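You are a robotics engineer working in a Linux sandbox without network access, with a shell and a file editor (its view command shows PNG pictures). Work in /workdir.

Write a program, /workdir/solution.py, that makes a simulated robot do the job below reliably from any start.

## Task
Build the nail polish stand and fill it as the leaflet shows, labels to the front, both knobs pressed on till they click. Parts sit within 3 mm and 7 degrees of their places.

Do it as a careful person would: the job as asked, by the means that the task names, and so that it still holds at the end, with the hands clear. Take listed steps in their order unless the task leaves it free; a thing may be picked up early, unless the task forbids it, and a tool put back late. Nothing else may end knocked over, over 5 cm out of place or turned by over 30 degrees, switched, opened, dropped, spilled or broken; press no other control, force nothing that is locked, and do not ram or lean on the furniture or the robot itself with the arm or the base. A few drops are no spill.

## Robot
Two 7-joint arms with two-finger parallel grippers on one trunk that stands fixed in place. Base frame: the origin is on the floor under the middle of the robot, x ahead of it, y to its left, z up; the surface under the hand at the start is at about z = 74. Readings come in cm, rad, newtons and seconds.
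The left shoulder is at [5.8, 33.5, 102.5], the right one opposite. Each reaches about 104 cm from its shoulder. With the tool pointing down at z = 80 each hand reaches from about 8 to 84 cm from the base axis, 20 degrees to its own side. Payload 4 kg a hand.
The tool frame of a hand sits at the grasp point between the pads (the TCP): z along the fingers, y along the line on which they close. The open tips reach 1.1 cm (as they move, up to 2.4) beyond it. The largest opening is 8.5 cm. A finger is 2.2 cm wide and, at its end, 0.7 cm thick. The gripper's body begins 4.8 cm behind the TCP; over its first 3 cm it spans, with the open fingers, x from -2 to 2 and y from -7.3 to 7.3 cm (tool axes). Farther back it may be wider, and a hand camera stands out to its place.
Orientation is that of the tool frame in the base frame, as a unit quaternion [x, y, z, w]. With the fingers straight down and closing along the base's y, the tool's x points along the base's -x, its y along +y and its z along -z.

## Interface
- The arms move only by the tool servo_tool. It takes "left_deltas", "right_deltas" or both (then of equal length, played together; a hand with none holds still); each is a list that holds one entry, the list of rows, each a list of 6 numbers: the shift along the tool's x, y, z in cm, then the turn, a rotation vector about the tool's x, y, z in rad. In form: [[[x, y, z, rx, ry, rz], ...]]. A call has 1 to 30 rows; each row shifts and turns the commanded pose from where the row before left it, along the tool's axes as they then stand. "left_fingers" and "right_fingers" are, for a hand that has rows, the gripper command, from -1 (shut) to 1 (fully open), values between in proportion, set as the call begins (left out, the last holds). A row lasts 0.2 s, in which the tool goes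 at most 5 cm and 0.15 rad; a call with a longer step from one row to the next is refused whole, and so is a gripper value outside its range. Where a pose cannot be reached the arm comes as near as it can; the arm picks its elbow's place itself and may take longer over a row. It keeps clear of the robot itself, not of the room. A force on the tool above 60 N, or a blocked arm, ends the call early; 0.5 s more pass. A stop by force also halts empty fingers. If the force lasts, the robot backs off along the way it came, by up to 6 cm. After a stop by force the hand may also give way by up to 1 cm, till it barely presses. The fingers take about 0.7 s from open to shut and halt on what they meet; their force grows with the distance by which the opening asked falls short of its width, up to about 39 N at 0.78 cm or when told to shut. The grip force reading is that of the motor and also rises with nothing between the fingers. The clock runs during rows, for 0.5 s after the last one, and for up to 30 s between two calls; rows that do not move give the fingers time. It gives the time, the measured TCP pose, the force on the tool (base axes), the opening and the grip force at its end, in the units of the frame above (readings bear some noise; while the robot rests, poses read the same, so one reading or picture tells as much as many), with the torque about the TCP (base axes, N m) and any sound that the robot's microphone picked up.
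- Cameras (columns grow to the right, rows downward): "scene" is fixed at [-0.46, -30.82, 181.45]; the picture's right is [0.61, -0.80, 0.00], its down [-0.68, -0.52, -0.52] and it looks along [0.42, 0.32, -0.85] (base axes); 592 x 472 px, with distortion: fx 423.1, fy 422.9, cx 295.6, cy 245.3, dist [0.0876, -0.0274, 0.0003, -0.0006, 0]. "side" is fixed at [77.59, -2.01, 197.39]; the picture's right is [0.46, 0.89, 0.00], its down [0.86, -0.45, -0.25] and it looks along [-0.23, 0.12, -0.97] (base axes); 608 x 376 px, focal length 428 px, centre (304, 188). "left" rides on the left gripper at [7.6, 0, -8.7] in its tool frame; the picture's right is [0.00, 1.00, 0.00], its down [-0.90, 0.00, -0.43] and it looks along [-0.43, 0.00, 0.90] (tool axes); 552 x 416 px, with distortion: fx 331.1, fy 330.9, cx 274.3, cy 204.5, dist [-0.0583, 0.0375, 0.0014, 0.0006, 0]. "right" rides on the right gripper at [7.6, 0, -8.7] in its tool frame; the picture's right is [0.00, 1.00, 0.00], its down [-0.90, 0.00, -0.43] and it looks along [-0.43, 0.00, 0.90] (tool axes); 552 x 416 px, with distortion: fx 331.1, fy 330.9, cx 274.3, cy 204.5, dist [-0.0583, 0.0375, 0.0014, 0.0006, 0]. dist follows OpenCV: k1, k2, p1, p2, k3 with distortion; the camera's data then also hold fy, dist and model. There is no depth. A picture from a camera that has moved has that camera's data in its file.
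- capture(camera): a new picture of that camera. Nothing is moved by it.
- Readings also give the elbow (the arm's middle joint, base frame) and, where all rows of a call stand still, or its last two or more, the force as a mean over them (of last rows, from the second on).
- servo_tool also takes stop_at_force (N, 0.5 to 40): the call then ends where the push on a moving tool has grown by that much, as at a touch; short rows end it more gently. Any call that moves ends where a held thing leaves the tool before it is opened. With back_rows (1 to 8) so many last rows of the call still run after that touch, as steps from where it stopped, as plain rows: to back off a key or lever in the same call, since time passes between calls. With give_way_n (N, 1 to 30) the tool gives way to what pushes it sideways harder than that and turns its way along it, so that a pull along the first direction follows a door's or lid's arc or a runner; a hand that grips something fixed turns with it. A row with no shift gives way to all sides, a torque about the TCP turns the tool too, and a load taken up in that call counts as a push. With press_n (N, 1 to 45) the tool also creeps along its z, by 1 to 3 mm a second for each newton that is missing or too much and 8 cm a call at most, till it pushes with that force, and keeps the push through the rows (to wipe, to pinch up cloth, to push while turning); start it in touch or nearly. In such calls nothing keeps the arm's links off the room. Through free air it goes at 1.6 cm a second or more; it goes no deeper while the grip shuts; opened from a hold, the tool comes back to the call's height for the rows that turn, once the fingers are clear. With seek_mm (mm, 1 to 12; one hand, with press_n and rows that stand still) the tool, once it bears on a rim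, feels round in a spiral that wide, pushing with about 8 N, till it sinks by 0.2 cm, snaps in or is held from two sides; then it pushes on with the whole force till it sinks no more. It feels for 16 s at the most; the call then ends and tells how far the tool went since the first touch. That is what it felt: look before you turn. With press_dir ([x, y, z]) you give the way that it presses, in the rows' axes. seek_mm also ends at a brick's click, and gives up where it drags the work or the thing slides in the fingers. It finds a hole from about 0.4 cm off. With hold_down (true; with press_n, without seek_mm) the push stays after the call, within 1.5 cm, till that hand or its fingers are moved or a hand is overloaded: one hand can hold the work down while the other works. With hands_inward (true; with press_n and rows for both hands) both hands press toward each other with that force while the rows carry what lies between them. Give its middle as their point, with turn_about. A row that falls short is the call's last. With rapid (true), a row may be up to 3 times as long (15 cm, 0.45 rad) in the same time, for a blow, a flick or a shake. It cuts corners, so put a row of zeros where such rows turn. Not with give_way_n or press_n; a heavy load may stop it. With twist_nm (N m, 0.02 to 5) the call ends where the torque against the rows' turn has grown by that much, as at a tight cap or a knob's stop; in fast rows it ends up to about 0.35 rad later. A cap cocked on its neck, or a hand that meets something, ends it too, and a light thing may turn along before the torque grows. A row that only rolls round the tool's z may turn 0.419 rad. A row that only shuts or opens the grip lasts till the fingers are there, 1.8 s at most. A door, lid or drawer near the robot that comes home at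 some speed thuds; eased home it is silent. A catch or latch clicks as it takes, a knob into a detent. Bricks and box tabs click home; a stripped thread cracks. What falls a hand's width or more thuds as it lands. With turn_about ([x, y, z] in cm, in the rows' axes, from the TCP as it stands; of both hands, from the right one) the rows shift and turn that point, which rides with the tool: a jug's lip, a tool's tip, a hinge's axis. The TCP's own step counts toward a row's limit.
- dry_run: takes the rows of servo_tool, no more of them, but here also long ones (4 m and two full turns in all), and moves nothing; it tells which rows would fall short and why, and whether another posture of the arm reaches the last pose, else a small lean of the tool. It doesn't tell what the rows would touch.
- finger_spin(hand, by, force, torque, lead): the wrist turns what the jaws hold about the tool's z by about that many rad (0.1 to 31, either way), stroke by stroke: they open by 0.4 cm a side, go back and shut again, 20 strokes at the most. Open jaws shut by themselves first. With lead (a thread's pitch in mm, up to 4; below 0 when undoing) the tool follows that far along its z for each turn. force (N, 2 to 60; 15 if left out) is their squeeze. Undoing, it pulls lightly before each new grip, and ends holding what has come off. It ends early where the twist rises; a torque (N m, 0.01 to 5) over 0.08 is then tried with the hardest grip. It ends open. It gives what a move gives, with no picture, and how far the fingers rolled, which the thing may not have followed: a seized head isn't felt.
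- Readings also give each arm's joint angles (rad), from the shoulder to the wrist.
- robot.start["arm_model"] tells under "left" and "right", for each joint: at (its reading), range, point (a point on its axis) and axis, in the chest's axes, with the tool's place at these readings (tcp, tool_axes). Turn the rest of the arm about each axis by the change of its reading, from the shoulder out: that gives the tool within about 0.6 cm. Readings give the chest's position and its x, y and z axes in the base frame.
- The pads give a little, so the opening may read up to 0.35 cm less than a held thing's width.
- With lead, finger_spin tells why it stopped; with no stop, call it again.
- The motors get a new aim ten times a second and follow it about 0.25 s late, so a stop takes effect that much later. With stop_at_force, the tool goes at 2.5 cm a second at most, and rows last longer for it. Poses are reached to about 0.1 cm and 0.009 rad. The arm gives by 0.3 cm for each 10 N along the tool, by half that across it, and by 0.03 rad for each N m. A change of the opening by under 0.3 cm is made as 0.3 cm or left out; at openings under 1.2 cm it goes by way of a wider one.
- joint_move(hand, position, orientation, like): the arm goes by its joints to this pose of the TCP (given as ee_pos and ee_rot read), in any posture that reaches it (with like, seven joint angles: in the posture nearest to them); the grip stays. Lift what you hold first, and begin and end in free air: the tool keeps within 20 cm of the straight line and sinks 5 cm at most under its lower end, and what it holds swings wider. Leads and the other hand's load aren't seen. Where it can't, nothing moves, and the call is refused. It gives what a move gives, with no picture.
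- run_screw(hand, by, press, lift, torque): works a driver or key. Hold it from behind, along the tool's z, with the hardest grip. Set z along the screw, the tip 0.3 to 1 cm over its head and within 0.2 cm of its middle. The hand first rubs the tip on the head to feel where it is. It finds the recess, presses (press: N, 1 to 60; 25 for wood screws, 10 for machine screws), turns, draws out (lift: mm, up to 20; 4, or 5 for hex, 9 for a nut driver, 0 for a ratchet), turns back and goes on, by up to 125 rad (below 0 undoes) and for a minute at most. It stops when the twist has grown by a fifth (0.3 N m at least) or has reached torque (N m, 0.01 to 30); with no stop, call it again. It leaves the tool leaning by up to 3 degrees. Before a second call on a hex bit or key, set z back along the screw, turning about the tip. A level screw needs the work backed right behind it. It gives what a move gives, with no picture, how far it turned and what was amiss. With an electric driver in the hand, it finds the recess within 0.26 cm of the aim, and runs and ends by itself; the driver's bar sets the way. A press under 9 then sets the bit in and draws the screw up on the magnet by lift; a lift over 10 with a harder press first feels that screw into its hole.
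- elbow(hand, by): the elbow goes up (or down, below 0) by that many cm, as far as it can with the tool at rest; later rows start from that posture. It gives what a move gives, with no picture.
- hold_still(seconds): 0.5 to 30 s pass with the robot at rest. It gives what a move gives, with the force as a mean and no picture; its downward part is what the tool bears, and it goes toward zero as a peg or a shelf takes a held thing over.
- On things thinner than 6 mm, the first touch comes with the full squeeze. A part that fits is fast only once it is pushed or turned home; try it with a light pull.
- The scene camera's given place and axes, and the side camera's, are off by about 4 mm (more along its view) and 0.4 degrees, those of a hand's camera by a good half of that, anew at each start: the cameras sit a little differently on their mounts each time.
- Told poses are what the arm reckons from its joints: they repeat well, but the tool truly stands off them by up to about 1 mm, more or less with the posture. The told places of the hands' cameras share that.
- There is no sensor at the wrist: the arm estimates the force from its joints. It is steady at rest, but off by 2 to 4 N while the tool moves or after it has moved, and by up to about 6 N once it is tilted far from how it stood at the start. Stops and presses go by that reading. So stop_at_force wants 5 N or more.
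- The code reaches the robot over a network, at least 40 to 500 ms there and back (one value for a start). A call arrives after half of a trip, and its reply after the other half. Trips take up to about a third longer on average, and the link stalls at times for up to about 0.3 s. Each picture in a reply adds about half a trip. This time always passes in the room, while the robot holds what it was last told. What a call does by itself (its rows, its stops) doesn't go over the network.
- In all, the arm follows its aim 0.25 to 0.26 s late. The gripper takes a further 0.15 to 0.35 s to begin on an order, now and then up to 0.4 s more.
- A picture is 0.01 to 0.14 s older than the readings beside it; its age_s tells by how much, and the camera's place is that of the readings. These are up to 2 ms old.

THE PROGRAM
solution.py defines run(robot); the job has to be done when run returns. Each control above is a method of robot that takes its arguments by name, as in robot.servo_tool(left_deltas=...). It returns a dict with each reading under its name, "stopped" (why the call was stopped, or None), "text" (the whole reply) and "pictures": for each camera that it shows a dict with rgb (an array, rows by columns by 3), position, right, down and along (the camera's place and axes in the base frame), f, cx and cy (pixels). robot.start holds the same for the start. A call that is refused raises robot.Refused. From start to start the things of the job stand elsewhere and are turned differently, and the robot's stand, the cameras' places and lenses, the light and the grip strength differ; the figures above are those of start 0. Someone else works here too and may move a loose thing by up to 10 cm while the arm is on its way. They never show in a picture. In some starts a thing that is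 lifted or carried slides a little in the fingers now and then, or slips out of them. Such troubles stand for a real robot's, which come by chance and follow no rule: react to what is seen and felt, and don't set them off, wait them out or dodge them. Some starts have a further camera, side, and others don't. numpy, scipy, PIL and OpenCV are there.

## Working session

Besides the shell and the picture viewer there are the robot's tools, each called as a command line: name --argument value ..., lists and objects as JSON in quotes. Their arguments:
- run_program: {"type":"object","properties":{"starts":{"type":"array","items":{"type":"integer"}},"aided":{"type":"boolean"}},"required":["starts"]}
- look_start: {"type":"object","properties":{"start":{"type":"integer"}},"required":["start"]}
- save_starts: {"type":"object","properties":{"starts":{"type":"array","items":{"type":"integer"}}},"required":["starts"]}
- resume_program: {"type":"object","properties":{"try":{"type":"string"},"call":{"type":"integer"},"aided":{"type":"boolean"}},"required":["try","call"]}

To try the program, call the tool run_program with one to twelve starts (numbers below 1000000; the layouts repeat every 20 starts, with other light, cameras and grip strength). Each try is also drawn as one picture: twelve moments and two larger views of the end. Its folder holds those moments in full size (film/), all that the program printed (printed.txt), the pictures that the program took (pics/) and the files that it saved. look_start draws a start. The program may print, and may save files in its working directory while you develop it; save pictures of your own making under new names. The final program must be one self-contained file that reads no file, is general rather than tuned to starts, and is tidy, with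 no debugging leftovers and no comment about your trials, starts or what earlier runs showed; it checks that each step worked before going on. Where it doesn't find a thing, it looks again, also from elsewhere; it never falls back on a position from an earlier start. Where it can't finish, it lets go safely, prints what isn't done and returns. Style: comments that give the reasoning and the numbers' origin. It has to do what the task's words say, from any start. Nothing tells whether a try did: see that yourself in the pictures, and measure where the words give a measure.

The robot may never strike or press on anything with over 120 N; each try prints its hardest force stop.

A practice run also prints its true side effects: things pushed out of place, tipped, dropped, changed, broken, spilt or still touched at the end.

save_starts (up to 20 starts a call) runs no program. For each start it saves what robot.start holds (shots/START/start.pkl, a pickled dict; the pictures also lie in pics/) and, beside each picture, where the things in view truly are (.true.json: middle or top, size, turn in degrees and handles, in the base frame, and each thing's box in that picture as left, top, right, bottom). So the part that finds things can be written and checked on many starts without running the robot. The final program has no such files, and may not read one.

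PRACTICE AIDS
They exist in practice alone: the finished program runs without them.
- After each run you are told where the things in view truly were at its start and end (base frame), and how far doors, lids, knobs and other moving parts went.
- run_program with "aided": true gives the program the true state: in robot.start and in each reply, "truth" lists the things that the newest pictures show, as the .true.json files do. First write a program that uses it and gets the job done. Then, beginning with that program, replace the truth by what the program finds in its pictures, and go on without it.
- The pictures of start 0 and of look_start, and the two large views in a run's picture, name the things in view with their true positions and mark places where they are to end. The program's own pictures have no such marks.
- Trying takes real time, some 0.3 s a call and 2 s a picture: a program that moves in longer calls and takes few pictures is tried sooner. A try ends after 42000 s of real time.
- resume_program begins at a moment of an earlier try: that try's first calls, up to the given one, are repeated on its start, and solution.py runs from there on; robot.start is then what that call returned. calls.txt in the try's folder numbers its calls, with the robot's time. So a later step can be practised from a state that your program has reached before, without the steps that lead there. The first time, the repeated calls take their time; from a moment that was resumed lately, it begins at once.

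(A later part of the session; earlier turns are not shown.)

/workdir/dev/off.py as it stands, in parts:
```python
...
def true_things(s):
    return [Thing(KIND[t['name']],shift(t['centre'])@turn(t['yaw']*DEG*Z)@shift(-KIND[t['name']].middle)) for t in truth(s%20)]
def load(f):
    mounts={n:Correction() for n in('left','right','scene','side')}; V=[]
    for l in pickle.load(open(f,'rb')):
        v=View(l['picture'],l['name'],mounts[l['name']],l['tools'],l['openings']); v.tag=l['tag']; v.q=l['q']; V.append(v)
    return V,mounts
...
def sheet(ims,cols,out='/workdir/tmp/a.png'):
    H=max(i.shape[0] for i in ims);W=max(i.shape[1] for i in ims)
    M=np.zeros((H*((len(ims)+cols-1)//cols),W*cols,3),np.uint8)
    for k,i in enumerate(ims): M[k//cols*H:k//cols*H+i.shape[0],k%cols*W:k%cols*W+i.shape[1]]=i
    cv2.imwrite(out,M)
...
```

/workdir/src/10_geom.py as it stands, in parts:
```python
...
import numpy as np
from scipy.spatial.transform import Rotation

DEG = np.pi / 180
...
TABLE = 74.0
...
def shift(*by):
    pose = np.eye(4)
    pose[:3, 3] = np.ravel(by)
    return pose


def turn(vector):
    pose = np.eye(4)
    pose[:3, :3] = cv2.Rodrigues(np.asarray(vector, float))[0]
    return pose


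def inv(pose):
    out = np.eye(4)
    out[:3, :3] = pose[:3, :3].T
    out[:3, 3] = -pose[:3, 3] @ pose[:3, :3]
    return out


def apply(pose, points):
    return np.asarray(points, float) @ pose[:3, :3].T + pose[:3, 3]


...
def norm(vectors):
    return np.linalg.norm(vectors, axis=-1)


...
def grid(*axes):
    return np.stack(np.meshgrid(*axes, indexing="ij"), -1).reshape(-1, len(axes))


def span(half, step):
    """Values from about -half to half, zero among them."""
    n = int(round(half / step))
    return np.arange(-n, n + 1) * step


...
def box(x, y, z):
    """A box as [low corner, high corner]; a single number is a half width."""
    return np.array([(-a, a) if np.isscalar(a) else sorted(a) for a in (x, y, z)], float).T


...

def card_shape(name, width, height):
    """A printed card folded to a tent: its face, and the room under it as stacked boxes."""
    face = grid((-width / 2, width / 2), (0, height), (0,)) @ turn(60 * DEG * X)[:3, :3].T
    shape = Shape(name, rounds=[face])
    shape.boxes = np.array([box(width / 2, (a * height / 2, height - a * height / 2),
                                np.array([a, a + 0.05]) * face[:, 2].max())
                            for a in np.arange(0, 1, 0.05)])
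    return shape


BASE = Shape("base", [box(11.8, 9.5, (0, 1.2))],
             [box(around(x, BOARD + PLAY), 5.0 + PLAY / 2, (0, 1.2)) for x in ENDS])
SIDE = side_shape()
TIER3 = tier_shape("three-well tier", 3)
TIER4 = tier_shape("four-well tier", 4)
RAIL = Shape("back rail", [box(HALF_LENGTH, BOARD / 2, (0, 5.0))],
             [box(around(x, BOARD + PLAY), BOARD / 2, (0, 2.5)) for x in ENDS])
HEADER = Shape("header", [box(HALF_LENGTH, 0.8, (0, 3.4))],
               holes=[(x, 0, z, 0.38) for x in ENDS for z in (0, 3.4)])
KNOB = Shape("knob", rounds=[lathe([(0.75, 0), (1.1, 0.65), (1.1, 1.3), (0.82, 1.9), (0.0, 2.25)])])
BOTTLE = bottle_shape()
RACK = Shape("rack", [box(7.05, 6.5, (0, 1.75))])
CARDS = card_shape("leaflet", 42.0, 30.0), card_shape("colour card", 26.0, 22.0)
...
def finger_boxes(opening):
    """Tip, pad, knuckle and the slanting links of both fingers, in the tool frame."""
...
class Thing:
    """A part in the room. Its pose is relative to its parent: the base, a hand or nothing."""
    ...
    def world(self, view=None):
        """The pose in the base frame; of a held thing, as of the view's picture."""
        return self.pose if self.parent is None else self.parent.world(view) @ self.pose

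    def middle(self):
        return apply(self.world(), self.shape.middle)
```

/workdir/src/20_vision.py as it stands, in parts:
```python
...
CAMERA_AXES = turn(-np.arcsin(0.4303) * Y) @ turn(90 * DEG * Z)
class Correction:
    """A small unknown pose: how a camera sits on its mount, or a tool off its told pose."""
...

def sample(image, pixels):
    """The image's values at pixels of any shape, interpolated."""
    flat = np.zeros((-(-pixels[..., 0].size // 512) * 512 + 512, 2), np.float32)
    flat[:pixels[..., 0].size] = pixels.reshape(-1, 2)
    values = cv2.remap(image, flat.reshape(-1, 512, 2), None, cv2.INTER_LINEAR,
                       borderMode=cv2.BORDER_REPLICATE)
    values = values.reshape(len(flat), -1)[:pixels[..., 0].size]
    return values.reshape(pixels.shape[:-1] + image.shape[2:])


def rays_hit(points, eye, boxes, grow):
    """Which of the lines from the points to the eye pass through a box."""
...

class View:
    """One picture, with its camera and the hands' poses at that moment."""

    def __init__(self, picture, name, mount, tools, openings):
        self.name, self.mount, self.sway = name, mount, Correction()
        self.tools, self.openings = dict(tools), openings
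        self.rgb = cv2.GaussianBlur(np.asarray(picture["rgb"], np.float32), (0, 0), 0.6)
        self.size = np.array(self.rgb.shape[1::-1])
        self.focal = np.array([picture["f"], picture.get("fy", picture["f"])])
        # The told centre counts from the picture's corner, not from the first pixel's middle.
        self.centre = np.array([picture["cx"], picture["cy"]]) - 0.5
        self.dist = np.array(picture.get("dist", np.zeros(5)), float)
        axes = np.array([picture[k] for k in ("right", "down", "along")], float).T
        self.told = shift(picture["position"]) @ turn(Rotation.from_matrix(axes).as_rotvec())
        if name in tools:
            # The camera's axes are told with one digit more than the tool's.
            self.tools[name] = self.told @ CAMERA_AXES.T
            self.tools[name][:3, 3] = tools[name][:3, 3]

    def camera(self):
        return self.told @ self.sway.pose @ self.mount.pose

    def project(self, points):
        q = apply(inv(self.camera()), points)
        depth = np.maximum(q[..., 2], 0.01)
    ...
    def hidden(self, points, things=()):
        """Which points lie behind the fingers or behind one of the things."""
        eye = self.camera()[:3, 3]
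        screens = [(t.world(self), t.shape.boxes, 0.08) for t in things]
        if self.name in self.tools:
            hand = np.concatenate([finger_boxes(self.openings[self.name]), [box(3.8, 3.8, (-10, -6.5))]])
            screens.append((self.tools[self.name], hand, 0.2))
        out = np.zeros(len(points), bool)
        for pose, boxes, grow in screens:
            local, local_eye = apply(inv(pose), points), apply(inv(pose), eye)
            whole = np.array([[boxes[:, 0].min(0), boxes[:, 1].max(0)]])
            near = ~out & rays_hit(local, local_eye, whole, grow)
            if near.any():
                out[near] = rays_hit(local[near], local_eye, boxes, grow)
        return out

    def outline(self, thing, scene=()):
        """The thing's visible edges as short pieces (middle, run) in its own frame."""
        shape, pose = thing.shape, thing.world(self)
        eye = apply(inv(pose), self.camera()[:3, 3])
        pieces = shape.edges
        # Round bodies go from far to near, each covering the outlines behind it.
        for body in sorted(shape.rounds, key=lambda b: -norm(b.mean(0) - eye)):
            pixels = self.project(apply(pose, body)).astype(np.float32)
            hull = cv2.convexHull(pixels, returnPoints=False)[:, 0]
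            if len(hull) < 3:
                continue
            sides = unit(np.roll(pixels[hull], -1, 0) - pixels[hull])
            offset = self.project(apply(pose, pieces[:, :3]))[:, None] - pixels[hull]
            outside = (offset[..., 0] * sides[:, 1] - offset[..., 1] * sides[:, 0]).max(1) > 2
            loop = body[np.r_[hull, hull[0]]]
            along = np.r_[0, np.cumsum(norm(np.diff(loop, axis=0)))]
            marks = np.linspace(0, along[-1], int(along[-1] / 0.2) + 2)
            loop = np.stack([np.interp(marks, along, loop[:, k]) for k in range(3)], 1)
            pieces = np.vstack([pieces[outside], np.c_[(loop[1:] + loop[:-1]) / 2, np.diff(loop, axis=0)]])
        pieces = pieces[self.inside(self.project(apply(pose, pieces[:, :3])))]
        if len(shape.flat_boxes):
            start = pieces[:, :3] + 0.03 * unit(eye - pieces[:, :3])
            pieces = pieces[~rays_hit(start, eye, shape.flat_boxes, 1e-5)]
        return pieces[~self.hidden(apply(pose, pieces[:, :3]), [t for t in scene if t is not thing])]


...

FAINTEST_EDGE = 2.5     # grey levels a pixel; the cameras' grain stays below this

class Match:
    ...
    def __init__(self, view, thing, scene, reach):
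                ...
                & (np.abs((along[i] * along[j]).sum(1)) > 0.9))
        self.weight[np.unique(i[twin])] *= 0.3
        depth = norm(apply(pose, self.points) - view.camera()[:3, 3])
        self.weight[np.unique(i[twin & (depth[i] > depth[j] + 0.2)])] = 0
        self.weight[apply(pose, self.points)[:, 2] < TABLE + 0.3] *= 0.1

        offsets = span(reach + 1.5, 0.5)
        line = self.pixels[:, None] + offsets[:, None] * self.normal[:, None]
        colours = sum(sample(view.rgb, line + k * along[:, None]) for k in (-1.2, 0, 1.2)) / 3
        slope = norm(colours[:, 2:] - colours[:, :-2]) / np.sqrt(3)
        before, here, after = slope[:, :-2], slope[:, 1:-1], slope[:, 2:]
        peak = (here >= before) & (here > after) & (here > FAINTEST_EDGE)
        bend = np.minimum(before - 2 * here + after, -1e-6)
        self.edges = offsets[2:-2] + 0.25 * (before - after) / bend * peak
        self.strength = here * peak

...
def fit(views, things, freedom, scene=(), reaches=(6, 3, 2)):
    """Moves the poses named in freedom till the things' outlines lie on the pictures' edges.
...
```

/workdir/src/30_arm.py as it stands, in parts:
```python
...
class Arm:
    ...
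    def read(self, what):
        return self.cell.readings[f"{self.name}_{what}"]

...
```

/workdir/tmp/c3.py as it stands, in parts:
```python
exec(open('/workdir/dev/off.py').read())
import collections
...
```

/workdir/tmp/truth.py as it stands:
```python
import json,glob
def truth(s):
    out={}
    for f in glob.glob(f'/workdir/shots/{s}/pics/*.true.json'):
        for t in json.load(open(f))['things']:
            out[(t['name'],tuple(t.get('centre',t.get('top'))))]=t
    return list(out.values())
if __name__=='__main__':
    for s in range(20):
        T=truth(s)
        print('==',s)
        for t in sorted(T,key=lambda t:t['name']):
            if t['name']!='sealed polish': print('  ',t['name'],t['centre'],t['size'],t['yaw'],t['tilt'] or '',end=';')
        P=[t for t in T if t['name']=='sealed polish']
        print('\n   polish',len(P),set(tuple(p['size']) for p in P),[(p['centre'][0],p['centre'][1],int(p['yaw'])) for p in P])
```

```bash
cd /workdir && python3 - <<'E'
import re
s=open('src/10_geom.py').read()
a=s.index('def card_shape'); b=s.index('BASE = Shape'); s=s[:a]+s[b:]
s=re.sub(r'CARDS = .*\n','',s)
s=s.replace("from scipy.spatial.transform","from scipy import fft, ndimage\nfrom scipy.optimize import linear_sum_assignment\nfrom scipy.spatial.transform")
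open('src/10_geom.py','w').write(s)
s=open('src/20_vision.py').read()
s=s.replace('''def sample(image, pixels):''','''class Camera(Correction):
    """A hand camera: its seat on the mount, and the colour in which it shows the grey table."""

    grey = None


def sample(image, pixels):''')
s=s.replace('''        if name in tools:
            # The camera's axes are told with one digit more than the tool's.
            self.tools[name] = self.told @ CAMERA_AXES.T
            self.tools[name][:3, 3] = tools[name][:3, 3]
''','''        # The camera's axes are told with one digit more than the tool's.
        self.tools[name] = self.told @ CAMERA_AXES.T
        self.tools[name][:3, 3] = tools[name][:3, 3]
        self.hand = np.concatenate([finger_boxes(openings[name]), [box(3.8, 3.8, (-8.5, -6.5))]])
        if mount.grey is None:
            mount.grey = np.median(self.colours(grid(np.arange(33, 62), np.arange(-50, 50), [TABLE])), axis=0)
        self.rgb *= (100 / mount.grey).astype(np.float32)
        self.masks = {}
''')
a=s.index("        if self.name in self.tools:\n            hand"); b=s.index("        out = np.zeros(len(points), bool)")
s=s[:a]+"        screens.append((self.tools[self.name], self.hand, 0.2))\n"+s[b:]
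s=s.replace('''    def outline(self, thing''','''    def colours(self, points, things=()):
        """The colours of those points that are in sight."""
        pixels = self.project(points)
        return sample(self.rgb, pixels[self.inside(pixels) & ~self.hidden(points, things)])

    def mask(self, colour):
        """Two layers: where the picture has that colour, and where the hand doesn't cover it."""
        if colour not in self.masks:
            layers = np.ones(self.rgb.shape[:2] + (2,), np.float32)
            layers[..., 0] = colour_gap(self.rgb, colour) < 16
            for corners in self.hand:
                pixels = self.project(apply(self.tools[self.name], grid(*corners.T)))
                cv2.fillConvexPoly(layers, cv2.convexHull(pixels.astype(np.int32)), (0, 0))
            self.masks[colour] = layers
        return self.masks[colour]

    def image(self, shape):
        """The picture in which the shape's edges show best."""
        if shape is not KNOB:
            return self.rgb
        # Glints on the gold are stronger than its outline, but all of it is yellower than grey.
        return np.clip(self.rgb[..., [1, 1, 1]] - self.rgb[..., 2:], 0, 45)

    def outline(self, thing''')
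s=s.replace('''class View:''','''# Faces that look up, as red, green and blue in percent of the table's grey.
COLOURS = {"white": (190, 185, 177), "rose": (186, 118, 137), "wood": (159, 124, 82),
           "dark wood": (90, 62, 42), "gold": (140, 100, 25),
           "red": (165, 30, 40), "orange": (195, 110, 45), "yellow": (195, 165, 60),
           "green": (50, 125, 65), "blue": (45, 80, 165), "purple": (105, 55, 145),
           "pink": (195, 115, 150), "brown": (105, 65, 45), "grey": (125, 125, 125), "black": (35, 35, 35)}


def colour_gap(rgb, colour):
    """How far colours lie from a named one in light or shade; bright cameras clip at 165."""
    shades = np.minimum(np.outer((0.72, 0.85, 1.0, 1.12), COLOURS[colour]), 165).astype(np.float32)
    return np.min([norm(np.minimum(rgb, 165) - shade) for shade in shades], axis=0)


class View:''')
s=s.replace("colours = sum(sample(view.rgb, line + k * along[:, None]) for k in (-1.2, 0, 1.2)) / 3","colours = sample(view.image(thing.shape), np.array([line + k * along[:, None] for k in (-1.2, 0, 1.2)]))\n        colours = colours.mean(0)")
s=s.replace("FAINTEST_EDGE = 2.5     # grey levels a pixel;","FAINTEST_EDGE = 2.3     # percent of the table's grey a pixel;")
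open('src/20_vision.py','w').write(s)
E
cat > src/25_search.py <<'E'
# ---------------------------------------------------------------- searching the table

MAP_CORNER, MAP_CELL, MAP_CELLS = np.array([14.0, -76.8]), 0.3, (256, 512)

# The colour by which a shape is sought; a bottle is sought by its cap.
PAINT = {BASE: "rose", HEADER: "rose", SIDE: "white", RAIL: "white", BOTTLE: "white",
         TIER3: "wood", TIER4: "wood", KNOB: "gold", RACK: "dark wood"}


def level_map(views, colour, z, screens=()):
    """For each cell of the level z, the share of the pictures that show the colour there."""
    points = grid(*[c + MAP_CELL * np.arange(n) for c, n in zip(MAP_CORNER, MAP_CELLS)], [z])
    votes = 0
    for view in views:
        pixels = view.project(points)
        seen = view.inside(pixels)
        if screens:
            seen[seen] = ~view.hidden(points[seen], screens)
        votes = votes + sample(view.mask(colour), pixels) * seen[:, None]
    return (votes[:, 0] / (votes[:, 1] + 0.3)).reshape(MAP_CELLS)


def resting(shape, level=TABLE, tipped=(0, 0, 0)):
    """The shape's pose with its middle over the origin, turned by tipped and lying on the level."""
    pose = turn(tipped) @ shift(-shape.middle)
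    return shift(0, 0, level - apply(pose, shape.skin)[:, 2].min()) @ pose


def stencil(shape, pose):
    """Points on the shape's top near its rim, with weights above 0, and round it, below 0."""
    axis = span(15, MAP_CELL)
    cells = grid(axis, axis)
    tops = np.zeros(len(cells))
    for corners in shape.boxes[1:] if shape is BOTTLE else shape.boxes:
        low, high = np.sort(apply(pose, corners), axis=0)
        inside = ((cells >= low[:2]) & (cells <= high[:2])).all(1)
        # A round body is widest below its top.
        tops[inside] = np.maximum(tops[inside], high[2] - (0.8 if shape in (BOTTLE, KNOB) else 0))
    tops = tops.reshape(len(axis), -1).round(1)
    away, nearest = ndimage.distance_transform_edt(tops == 0, MAP_CELL, return_indices=True)
    on = (tops > 0) & (ndimage.distance_transform_edt(tops > 0, MAP_CELL) < 1.0)
    off = (away > 0.35) & (away < 1.0)
    weights = (on / on.sum() - off / off.sum()).ravel()
    return np.c_[cells, tops[tuple(nearest)].ravel()][weights != 0], weights[weights != 0]


def candidates(views, shape, pose, count):
    """The likeliest places and headings of a shape that rests as in pose, each with its score."""
    points, weights = stencil(shape, pose)
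    levels = {z: fft.rfft2(level_map(views, PAINT[shape], z)) for z in np.unique(points[:, 2])}
    best, best_yaw = np.zeros(MAP_CELLS), np.zeros(MAP_CELLS)
    for yaw in np.arange(0, 360, 3 if shape.radius > 5 else 10) * DEG:
        cells = np.round(apply(turn(yaw * Z), points)[:, :2] / MAP_CELL).astype(int)
        spectrum = 0
        for z, level in levels.items():
            kernel, here = np.zeros(MAP_CELLS, np.float32), points[:, 2] == z
            np.add.at(kernel, tuple(-cells[here].T), weights[here])
            spectrum = spectrum + level * fft.rfft2(kernel)
        score = fft.irfft2(spectrum)
        best_yaw[score > best] = yaw
        best = np.maximum(best, score)
    peaks = np.argwhere((best == ndimage.maximum_filter(best, 11)) & (best > 0.25))
    return [(best[i, j], shift(*MAP_CORNER + MAP_CELL * np.array([i, j]), 0) @ turn(best_yaw[i, j] * Z) @ pose)
            for i, j in sorted(peaks, key=lambda p: -best[tuple(p)])[:count]]


def on_a_level(thing, along=0.5, about=0.1):
    """The spread of the pose of a thing that can only slide and turn on what it lies on."""
    up = np.abs(thing.world()[2, :3])
    return np.r_[along * (1 - up) + 0.03, about * up + 0.003]


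E
cat > tmp/c4.py <<'E'
exec(open('/workdir/dev/off.py').read())
for f,s in(('007',4),('007',7),('009',0)):
    V,M=load(f'runs/{f}_start{s}/log.pkl'); T=true_things(s); W=[v for v in V if v.tag=='survey']
    t0=time.time(); c=candidates(W,BASE,resting(BASE),2); base=Thing(BASE,c[0][1]); print([round(x[0],2) for x in c],time.time()-t0)
    C=[v for v in V if v.tag in('survey','cal')]
    fr={base:[1,1,0,0,0,.05]}; fr.update({v.mount:[.3]*3+[.006]*3 for v in C}); fr.update({v.sway:[.03]*3+[.0005]*3 for v in C})
    print(fit(C,[base],fr,[],(10,6,3,2)),time.time()-t0)
    for S,lev,n in((HEADER,74,1),(SIDE,74.7,2),(RAIL,74.5,1),(TIER3,74,3),(TIER4,74,3),(KNOB,74,2),(RACK,74,1),(BOTTLE,74,10)):
        t0=time.time(); o=[]
        for sc,P in candidates(W,S,resting(S,lev),n+2):
            t=Thing(S,P); sh=fit(W,[t],{t:on_a_level(t)},[base])[0]
            d=min([norm(u.middle()-t.middle()) for u in T if u.shape is S]+[99])
            o.append(f'{sc:.2f}/{sh:.2f}/{d:.1f}')
            if S is BOTTLE and s==0 or S in (KNOB,RACK) and len(o)==1:
                p=apply(t.pose,grid((-1,1),(-1,1),(3.6,)) if S is BOTTLE else grid((-.5,0,.5),(-.5,0,.5),(1.2,)) if S is KNOB else grid((-6,-2,2,6),(-5,0,5),(1.75,)))
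                o[-1]+=str(np.median(np.vstack([v.colours(p) for v in W]),0).astype(int))
        print(S.name,f'{time.time()-t0:.1f}s',*o)
E
python3 - <<'E'
s=open('/workdir/dev/off.py').read()
s=s.replace("mounts={n:Correction() for n in('left','right','scene','side')}","mounts={n:Camera() for n in('left','right')}").replace("        v=View(l['picture']","        if l['name'] not in mounts: continue\n        v=View(l['picture']").replace("v.q=l['q'];","v.q=l['q']; v.log=l;")
open('/workdir/dev/off.py','w').write(s)
E
python3 tmp/c4.py
```

```text
[np.float64(0.79), np.float64(0.47)] 0.3901393413543701
[np.float64(0.997640994838484)] 1.4983530044555664
header 0.4s 0.64/0.98/0.1 0.47/0.34/48.8 0.45/0.40/50.1
side 1.6s 0.66/0.50/10.1 0.63/0.47/7.8 0.63/0.87/0.1 0.60/0.87/0.1
back rail 0.4s 0.73/0.75/1.1 0.60/0.54/8.7 0.56/0.59/6.3
three-well tier 0.9s 0.82/1.00/0.0 0.75/1.00/0.0 0.71/0.85/10.8 0.51/0.43/6.5 0.49/0.51/5.8
four-well tier 0.8s 0.82/0.68/10.8 0.75/0.70/18.5 0.71/0.99/0.0 0.51/0.43/11.9 0.49/0.45/18.2
knob 0.5s 0.38/0.91/99.0[ 156  121   42] 0.35/0.43/99.0 0.34/0.89/99.0
rack 0.5s 0.44/0.67/99.0[ 95  67  45] 0.32/0.39/99.0 0.30/0.19/99.0
bottle 0.6s 0.63/0.86/6.1 0.63/0.64/0.0 0.62/0.88/8.1 0.61/0.35/59.8 0.60/0.84/0.0 0.59/0.81/0.0 0.59/0.32/64.1 0.59/0.46/49.6 0.59/0.87/0.1 0.58/0.52/34.3 0.56/0.85/0.1 0.54/0.89/0.1
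[np.float64(0.78), np.float64(0.48)] 0.39567136764526367
[np.float64(0.9981575301580641)] 1.3462815284729004
header 0.4s 0.81/0.98/0.1 0.44/0.47/44.4 0.44/0.26/40.2
side 1.7s 0.56/0.79/0.1 0.50/0.87/0.1 0.43/0.39/4.8 0.41/0.34/5.5
back rail 0.4s 0.63/0.73/0.1 0.45/0.46/63.5 0.44/0.50/60.4
three-well tier 0.8s 0.76/1.00/0.0 0.69/1.00/0.1 0.66/0.81/12.0 0.48/0.48/6.7 0.44/0.57/5.7
four-well tier 0.8s 0.76/0.72/12.0 0.69/0.73/44.7 0.66/1.00/0.1 0.48/0.55/16.1 0.44/0.53/50.4
knob 0.4s 0.30/0.83/99.0[ 156  140   58] 0.26/0.86/99.0
rack 0.5s 0.37/0.40/99.0[ 112  109  107] 0.34/0.69/99.0 0.30/0.40/99.0
bottle 0.6s 0.65/0.85/0.1 0.64/0.19/22.4 0.62/0.83/0.0 0.62/0.56/5.7 0.62/0.19/61.6 0.62/0.89/0.1 0.60/0.09/57.4 0.59/0.81/0.0 0.59/0.65/5.1 0.58/0.91/0.0 0.57/0.64/0.1 0.53/0.85/0.0
[np.float64(0.82), np.float64(0.51)] 0.4062666893005371
[np.float64(0.9922164460899461)] 1.396289587020874
header 0.4s 0.74/0.98/0.1 0.48/0.43/41.4 0.43/0.45/40.0
side 1.5s 0.58/0.41/7.1 0.57/0.86/0.1 0.56/0.88/0.1 0.54/0.33/5.9
back rail 0.4s 0.70/0.92/0.1 0.58/0.64/3.8 0.51/0.55/5.9
three-well tier 0.8s 0.81/0.99/0.1 0.77/0.99/0.1 0.69/0.82/12.0 0.48/0.53/5.9 0.46/0.50/5.8
four-well tier 0.7s 0.81/0.70/20.9 0.77/0.75/12.0 0.69/0.99/0.1 0.48/0.51/16.9 0.46/0.44/9.2
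knob 0.4s 0.33/0.66/99.0[ 133  106   49] 0.31/0.75/99.0
rack 0.4s 0.45/0.67/99.0[ 72  40  24] 0.36/0.44/99.0 0.36/0.53/99.0
bottle 0.6s 0.74/0.21/57.0[ 76  76  73] 0.64/0.89/0.1[ 81  64  51] 0.61/0.88/0.1[  83   65  102] 0.61/0.72/0.0[ 121   84   61] 0.60/0.57/0.0[ 107   70   75] 0.60/0.88/0.1[  62  105   69] 0.59/0.87/0.1[ 163  144   65] 0.58/0.78/5.7[ 109  109  111] 0.58/0.80/0.1[ 144   99  121] 0.55/0.87/5.1[ 48  48  51] 0.54/0.87/0.1[  59   83  129] 0.51/0.38/32.0[ 93  87  85]
```

```bash
cd /workdir && python3 - <<'E'
s=open('src/20_vision.py').read()
a=s.index("    def mask(self, colour)"); b=s.index("    def image(self")
s=s[:a]+'''    def mask(self, colour, things):
        """Two layers: where the picture has the colour, and where neither hand nor things cover it."""
        if colour not in self.masks:
            self.masks[colour] = colour_gap(self.rgb, colour) < 18
        layers = np.dstack([self.masks[colour], np.ones(self.rgb.shape[:2])]).astype(np.float32)
        for pose, boxes in [(self.tools[self.name], self.hand)] + [(t.world(self), t.shape.boxes) for t in things]:
            for corners in boxes:
                pixels = self.project(apply(pose, grid(*corners.T + (-0.1, 0.1))))
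                cv2.fillConvexPoly(layers, cv2.convexHull(pixels.round().astype(np.int32)), (0, 0))
        return layers

'''+s[b:]
s=s.replace('''    shades = np.minimum(np.outer((0.72, 0.85, 1.0, 1.12), COLOURS[colour]), 165).astype(np.float32)
    return np.min([norm(np.minimum(rgb, 165) - shade) for shade in shades], axis=0)''','''    lights = np.arange(0.5, 2.2, 0.15) if colour == "gold" else (0.75, 0.87, 1.0, 1.13)
    shades = np.minimum(np.outer(lights, COLOURS[colour]), 165).astype(np.float32)
    rgb = np.minimum(rgb, 165)
    return np.sqrt(np.abs((rgb ** 2).sum(-1) + ((shades ** 2).sum(1) - 2 * rgb @ shades.T).min(-1)))''').replace('"gold": (140, 100, 25)','"gold": (135, 103, 35)')
open('src/20_vision.py','w').write(s)

s=open('src/25_search.py').read()
a=s.index("def level_map"); b=s.index("def resting")
s=s[:a]+'''def level_maps(views, colour, levels, known):
    """For each cell of each level, the share of the pictures that show the colour there."""
    cells = grid(*[c + MAP_CELL * np.arange(n) for c, n in zip(MAP_CORNER, MAP_CELLS)], [0])
    votes = np.zeros((len(levels), len(cells), 2), np.float32)
    for view in views:
        mask = view.mask(colour, [t for t in known if PAINT[t.shape] == colour])
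        for i, z in enumerate(levels):
            pixels = view.project(cells + z * Z)
            votes[i] += sample(mask, pixels) * view.inside(pixels)[:, None]
    return (votes[..., 0] / (votes[..., 1] + 0.3)).reshape(-1, *MAP_CELLS)


'''+s[b:]
s=s.replace("def candidates(views, shape, pose, count):","def candidates(views, shape, pose, known, count):")
s=s.replace('''    levels = {z: fft.rfft2(level_map(views, PAINT[shape], z)) for z in np.unique(points[:, 2])}
''','''    levels = np.unique(points[:, 2])
    spectra = fft.rfft2(level_maps(views, PAINT[shape], levels, known))
''').replace("for z, level in levels.items():","for z, level in zip(levels, spectra):")
s+='''def settle(views, thing, known):
    """Fits a thing that lies loose; returns the share of its outline that was found."""
    def trial(pose):
        thing.pose = pose
        return fit(views, [thing], {thing: on_a_level(thing, about=0.3)}, known, (8, 4, 2))[0], thing.pose

    # A standing bottle's round cap says nothing about how its body is turned.
    spins = (0, 30, -30) if thing.shape is BOTTLE and thing.pose[2, 2] > 0.9 else (0,)
    share, thing.pose = max([trial(p) for p in [thing.pose @ turn(a * DEG * Z) for a in spins]], key=lambda t: t[0])
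    return share


def overlap(a, b):
    """Whether two things would take up the same room."""
    for one, other in (a, b), (b, a):
        points = apply(inv(other.world()) @ one.world(), np.vstack([one.shape.skin, one.shape.boxes.mean(1)]))
        low, high = other.shape.boxes[:, 0, None] + 0.3, other.shape.boxes[:, 1, None] - 0.3
        if ((points > low) & (points < high)).all(-1).any():
            return True
    return False


def sightings(views, ways, known, count):
    """The best finds, count at the most, among ways to rest, each given as (shape, pose)."""
    rated = []
    for shape, pose in ways:
        for score, guess in candidates(views, shape, pose, known, count + 8):
            thing = Thing(shape, guess)
            near = sorted((v for v in views if v.inside(v.project(thing.middle()))),
                          key=lambda v: norm(v.told[:3, 3] - thing.middle()))
            share = settle(near[:5], thing, known)
            if share > 0.6:
                rated.append((share + score / 2, thing))
    found = []
    for _, thing in sorted(rated, key=lambda r: -r[0]):
        if len(found) < count and not any(overlap(thing, t) for t in [*known, *found]):
            found.append(thing)
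    return found


def polish_colour(views, bottle, known):
    """The colour of a bottle's body, from points inside it that its cap doesn't cover."""
    points, colours = grid(span(0.7, 0.35), span(0.7, 0.35), (1.0, 2.0, 2.6, 3.2)), []
    for view in views:
        eye = apply(inv(bottle.world(view)), view.camera()[:3, 3])
        free = points[~rays_hit(points, eye, BOTTLE.boxes[1:], 0.1)]
        colours.append(view.colours(apply(bottle.world(view), free), [t for t in known if t is not bottle]))
    return np.median(np.vstack(colours), axis=0)


def cards_relief(views, known):
    """The heights of the leaflet and the colour card: white tents that lean back by 30 degrees."""
    white = level_maps(views, "white", [TABLE + 0.5], known)[0] > 0.5
    white[:int((50 - MAP_CORNER[0]) / MAP_CELL)] = False    # they stand on the table's far half
    behind = np.maximum.accumulate(ndimage.binary_opening(white, np.ones((3, 7))), axis=0)
    return TABLE + np.minimum(np.cumsum(behind, axis=0) * MAP_CELL * np.tan(60 * DEG), 27)


'''
open('src/25_search.py','w').write(s)
E
cat > tmp/c4.py <<'E'
exec(open('/workdir/dev/off.py').read())
ims=[]
for f,s in(('007',4),('007',7),('009',0)):
    V,M=load(f'runs/{f}_start{s}/log.pkl'); T=true_things(s); W=[v for v in V if v.tag=='survey']
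    c=candidates(W,BASE,resting(BASE),[],2); base=Thing(BASE,c[0][1])
    C=[v for v in V if v.tag in('survey','cal')]
    fr={base:[1,1,0,0,0,.05]}; fr.update({v.mount:[.3]*3+[.006]*3 for v in C}); fr.update({v.sway:[.03]*3+[.0005]*3 for v in C})
    fit(C,[base],fr,[],(10,6,3,2)); K=[base]
    for SS,lev,n in(((HEADER,),74,1),((SIDE,),74.7,2),((RAIL,),74.5,1),((TIER3,TIER4),74,3),((BOTTLE,),74,10),((KNOB,),74,2),((RACK,),74,1)):
        t0=time.time(); F=sightings(W,[(S,resting(S,lev)) for S in SS],K,n); K+=F
        print(SS[0].name,f'{time.time()-t0:.1f}s',*[f'{fit(W,[t],{},K,(2,))[0]:.2f}/{min([norm(u.middle()-t.middle()) for u in T if u.shape is t.shape]+[99]):.1f}' for t in F])
    B=[t for t in K if t.shape is BOTTLE]; names=list(COLOURS)[5:]; cs=np.array([polish_colour(W,b,K) for b in B]); G=np.array([colour_gap(cs,n) for n in names]); i,j=linear_sum_assignment(G)
    print(*[f'{names[a]}{cs[b].astype(int)}' for a,b in zip(i,j)])
    g=cards_relief(W,K); im=cv2.cvtColor(((g-74)*9).astype(np.uint8),cv2.COLOR_GRAY2BGR)
    for t in K:
        q=((apply(t.pose,t.shape.skin)[:,:2]-MAP_CORNER)/MAP_CELL).astype(int); im[q[:,0],q[:,1]]=(0,200,255)
    ims.append(im[::-1,::-1])
sheet(ims,3)
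E
python3 tmp/c4.py
```

```text
header 0.3s 0.98/0.1
side 2.1s 0.89/0.1 0.87/0.1
back rail 0.6s 0.86/0.1
three-well tier 2.7s 1.00/0.0 1.00/0.0 0.99/0.0
bottle 1.8s 0.94/0.1 0.89/8.1 0.86/6.1 0.87/0.1 0.85/0.0 0.90/0.0 0.84/0.0 0.84/0.0 0.84/0.1 0.85/0.1
knob 0.7s 0.91/99.0 0.89/99.0
rack 0.6s
red[ 104   24   26] orange[ 132   65   22] yellow[ 146  121   31] green[ 41  83  48] blue[  42   61  105] purple[ 69  44  94] pink[ 148   90  113] brown[ 68  45  33] grey[ 87  87  92] black[ 27  26  26]
header 0.3s 0.98/0.1
side 2.0s 0.88/0.1 0.87/0.1
back rail 0.6s 0.89/0.1
three-well tier 2.7s 1.00/0.0 1.00/0.1 1.00/0.1
bottle 2.1s 0.89/0.0 0.93/0.1 0.89/0.1 0.89/0.0 0.85/0.1 0.87/0.0 0.85/5.1 0.85/0.0 0.80/0.1 0.73/5.7
knob 0.6s 0.85/99.0 0.90/99.0
rack 0.5s 0.73/99.0
red[ 104   33   36] orange[ 138   70   27] yellow[ 142  118   41] green[ 50  98  60] blue[  43   64  105] purple[ 69  47  89] pink[ 133   79   98] brown[ 68  45  33] grey[ 92  90  92] black[ 39  39  39]Traceback (most recent call last):
  File "/workdir/tmp/c4.py", line 16, in <module>
    q=((apply(t.pose,t.shape.skin)[:,:2]-MAP_CORNER)/MAP_CELL).astype(int); im[q[:,0],q[:,1]]=(0,200,255)
                                                                            ~~^^^^^^^^^^^^^^^
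IndexError: index 513 is out of bounds for axis 1 with size 512
```

View /workdir/tmp/a.png

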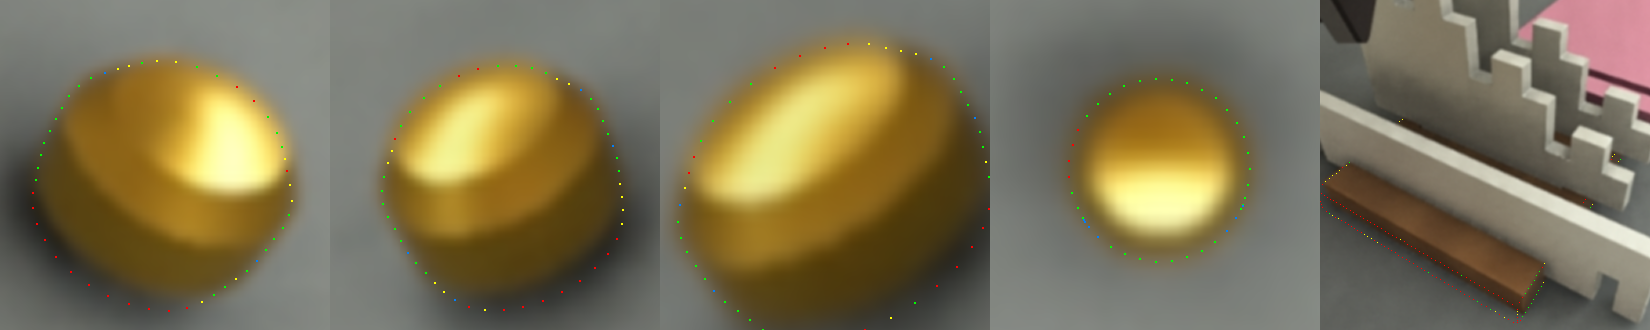

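```bash
cd /workdir && python3 - <<'E'
import re
s=open('src/20_vision.py').read()
a=s.index('# Faces that look up'); b=s.index('def colour_gap')
s=s[:a]+'''# Red, green and blue in percent of the table's grey: of the parts' tops and of the bottles' bodies.
COLOURS = {"white": (190, 185, 177), "rose": (186, 118, 137), "wood": (159, 124, 82), "gold": (135, 103, 35),
           "red": (110, 30, 32), "orange": (142, 71, 26), "yellow": (151, 126, 38), "green": (48, 95, 57),
           "blue": (45, 66, 111), "purple": (73, 48, 97), "pink": (148, 89, 111), "brown": (72, 47, 35),
           "grey": (94, 94, 96), "black": (34, 34, 34)}


'''+s[b:]
open('src/20_vision.py','w').write(s)
s=open('src/25_search.py').read()
s=s.replace(', RACK: "dark wood"}',', RACK: None}')
open('src/25_search.py','w').write(s)
s=open('src/10_geom.py').read()
s=s.replace('[box(7.05, 6.5, (0, 1.75))]','[box(7.4, 6.5, (0, 1.75))]')
open('src/10_geom.py','w').write(s)
s=open('tmp/c4.py').read().replace(",((RACK,),74,1)","")
exec(s.replace("        print(SS[0]","        if s==0: print(SS[0]"))
E
```

```text
orange[ 132   65   22] yellow[ 146  121   31] green[ 41  83  48] blue[  42   61  105] purple[ 69  44  94] pink[ 148   90  113] brown[ 68  45  33] grey[ 87  87  92] black[ 27  26  26]
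orange[ 138   70   27] yellow[ 142  118   41] green[ 50  98  60] blue[  43   64  105] purple[ 69  47  89] pink[ 133   79   98] brown[ 68  45  33] grey[ 92  90  92] black[ 39  39  39]
header 0.3s 0.98/0.1
side 2.0s 0.88/0.1 0.86/0.1
back rail 0.7s 0.93/0.1
three-well tier 2.7s 0.99/0.1 0.99/0.1 0.99/0.1
bottle 2.3s 0.91/0.1 0.90/0.1 0.91/0.0 0.92/0.0 0.92/0.1 0.88/0.1 0.88/0.1 0.88/5.1 0.78/5.7 0.87/0.1
knob 0.6s 0.82/99.0 0.72/99.0
orange[ 143   72   28] yellow[ 153  128   35] green[ 40  83  47] blue[  40   65  121] purple[ 68  43  93] pink[ 139   83  102] brown[ 71  47  34] grey[ 88  89  91] black[ 27  27  27]
```

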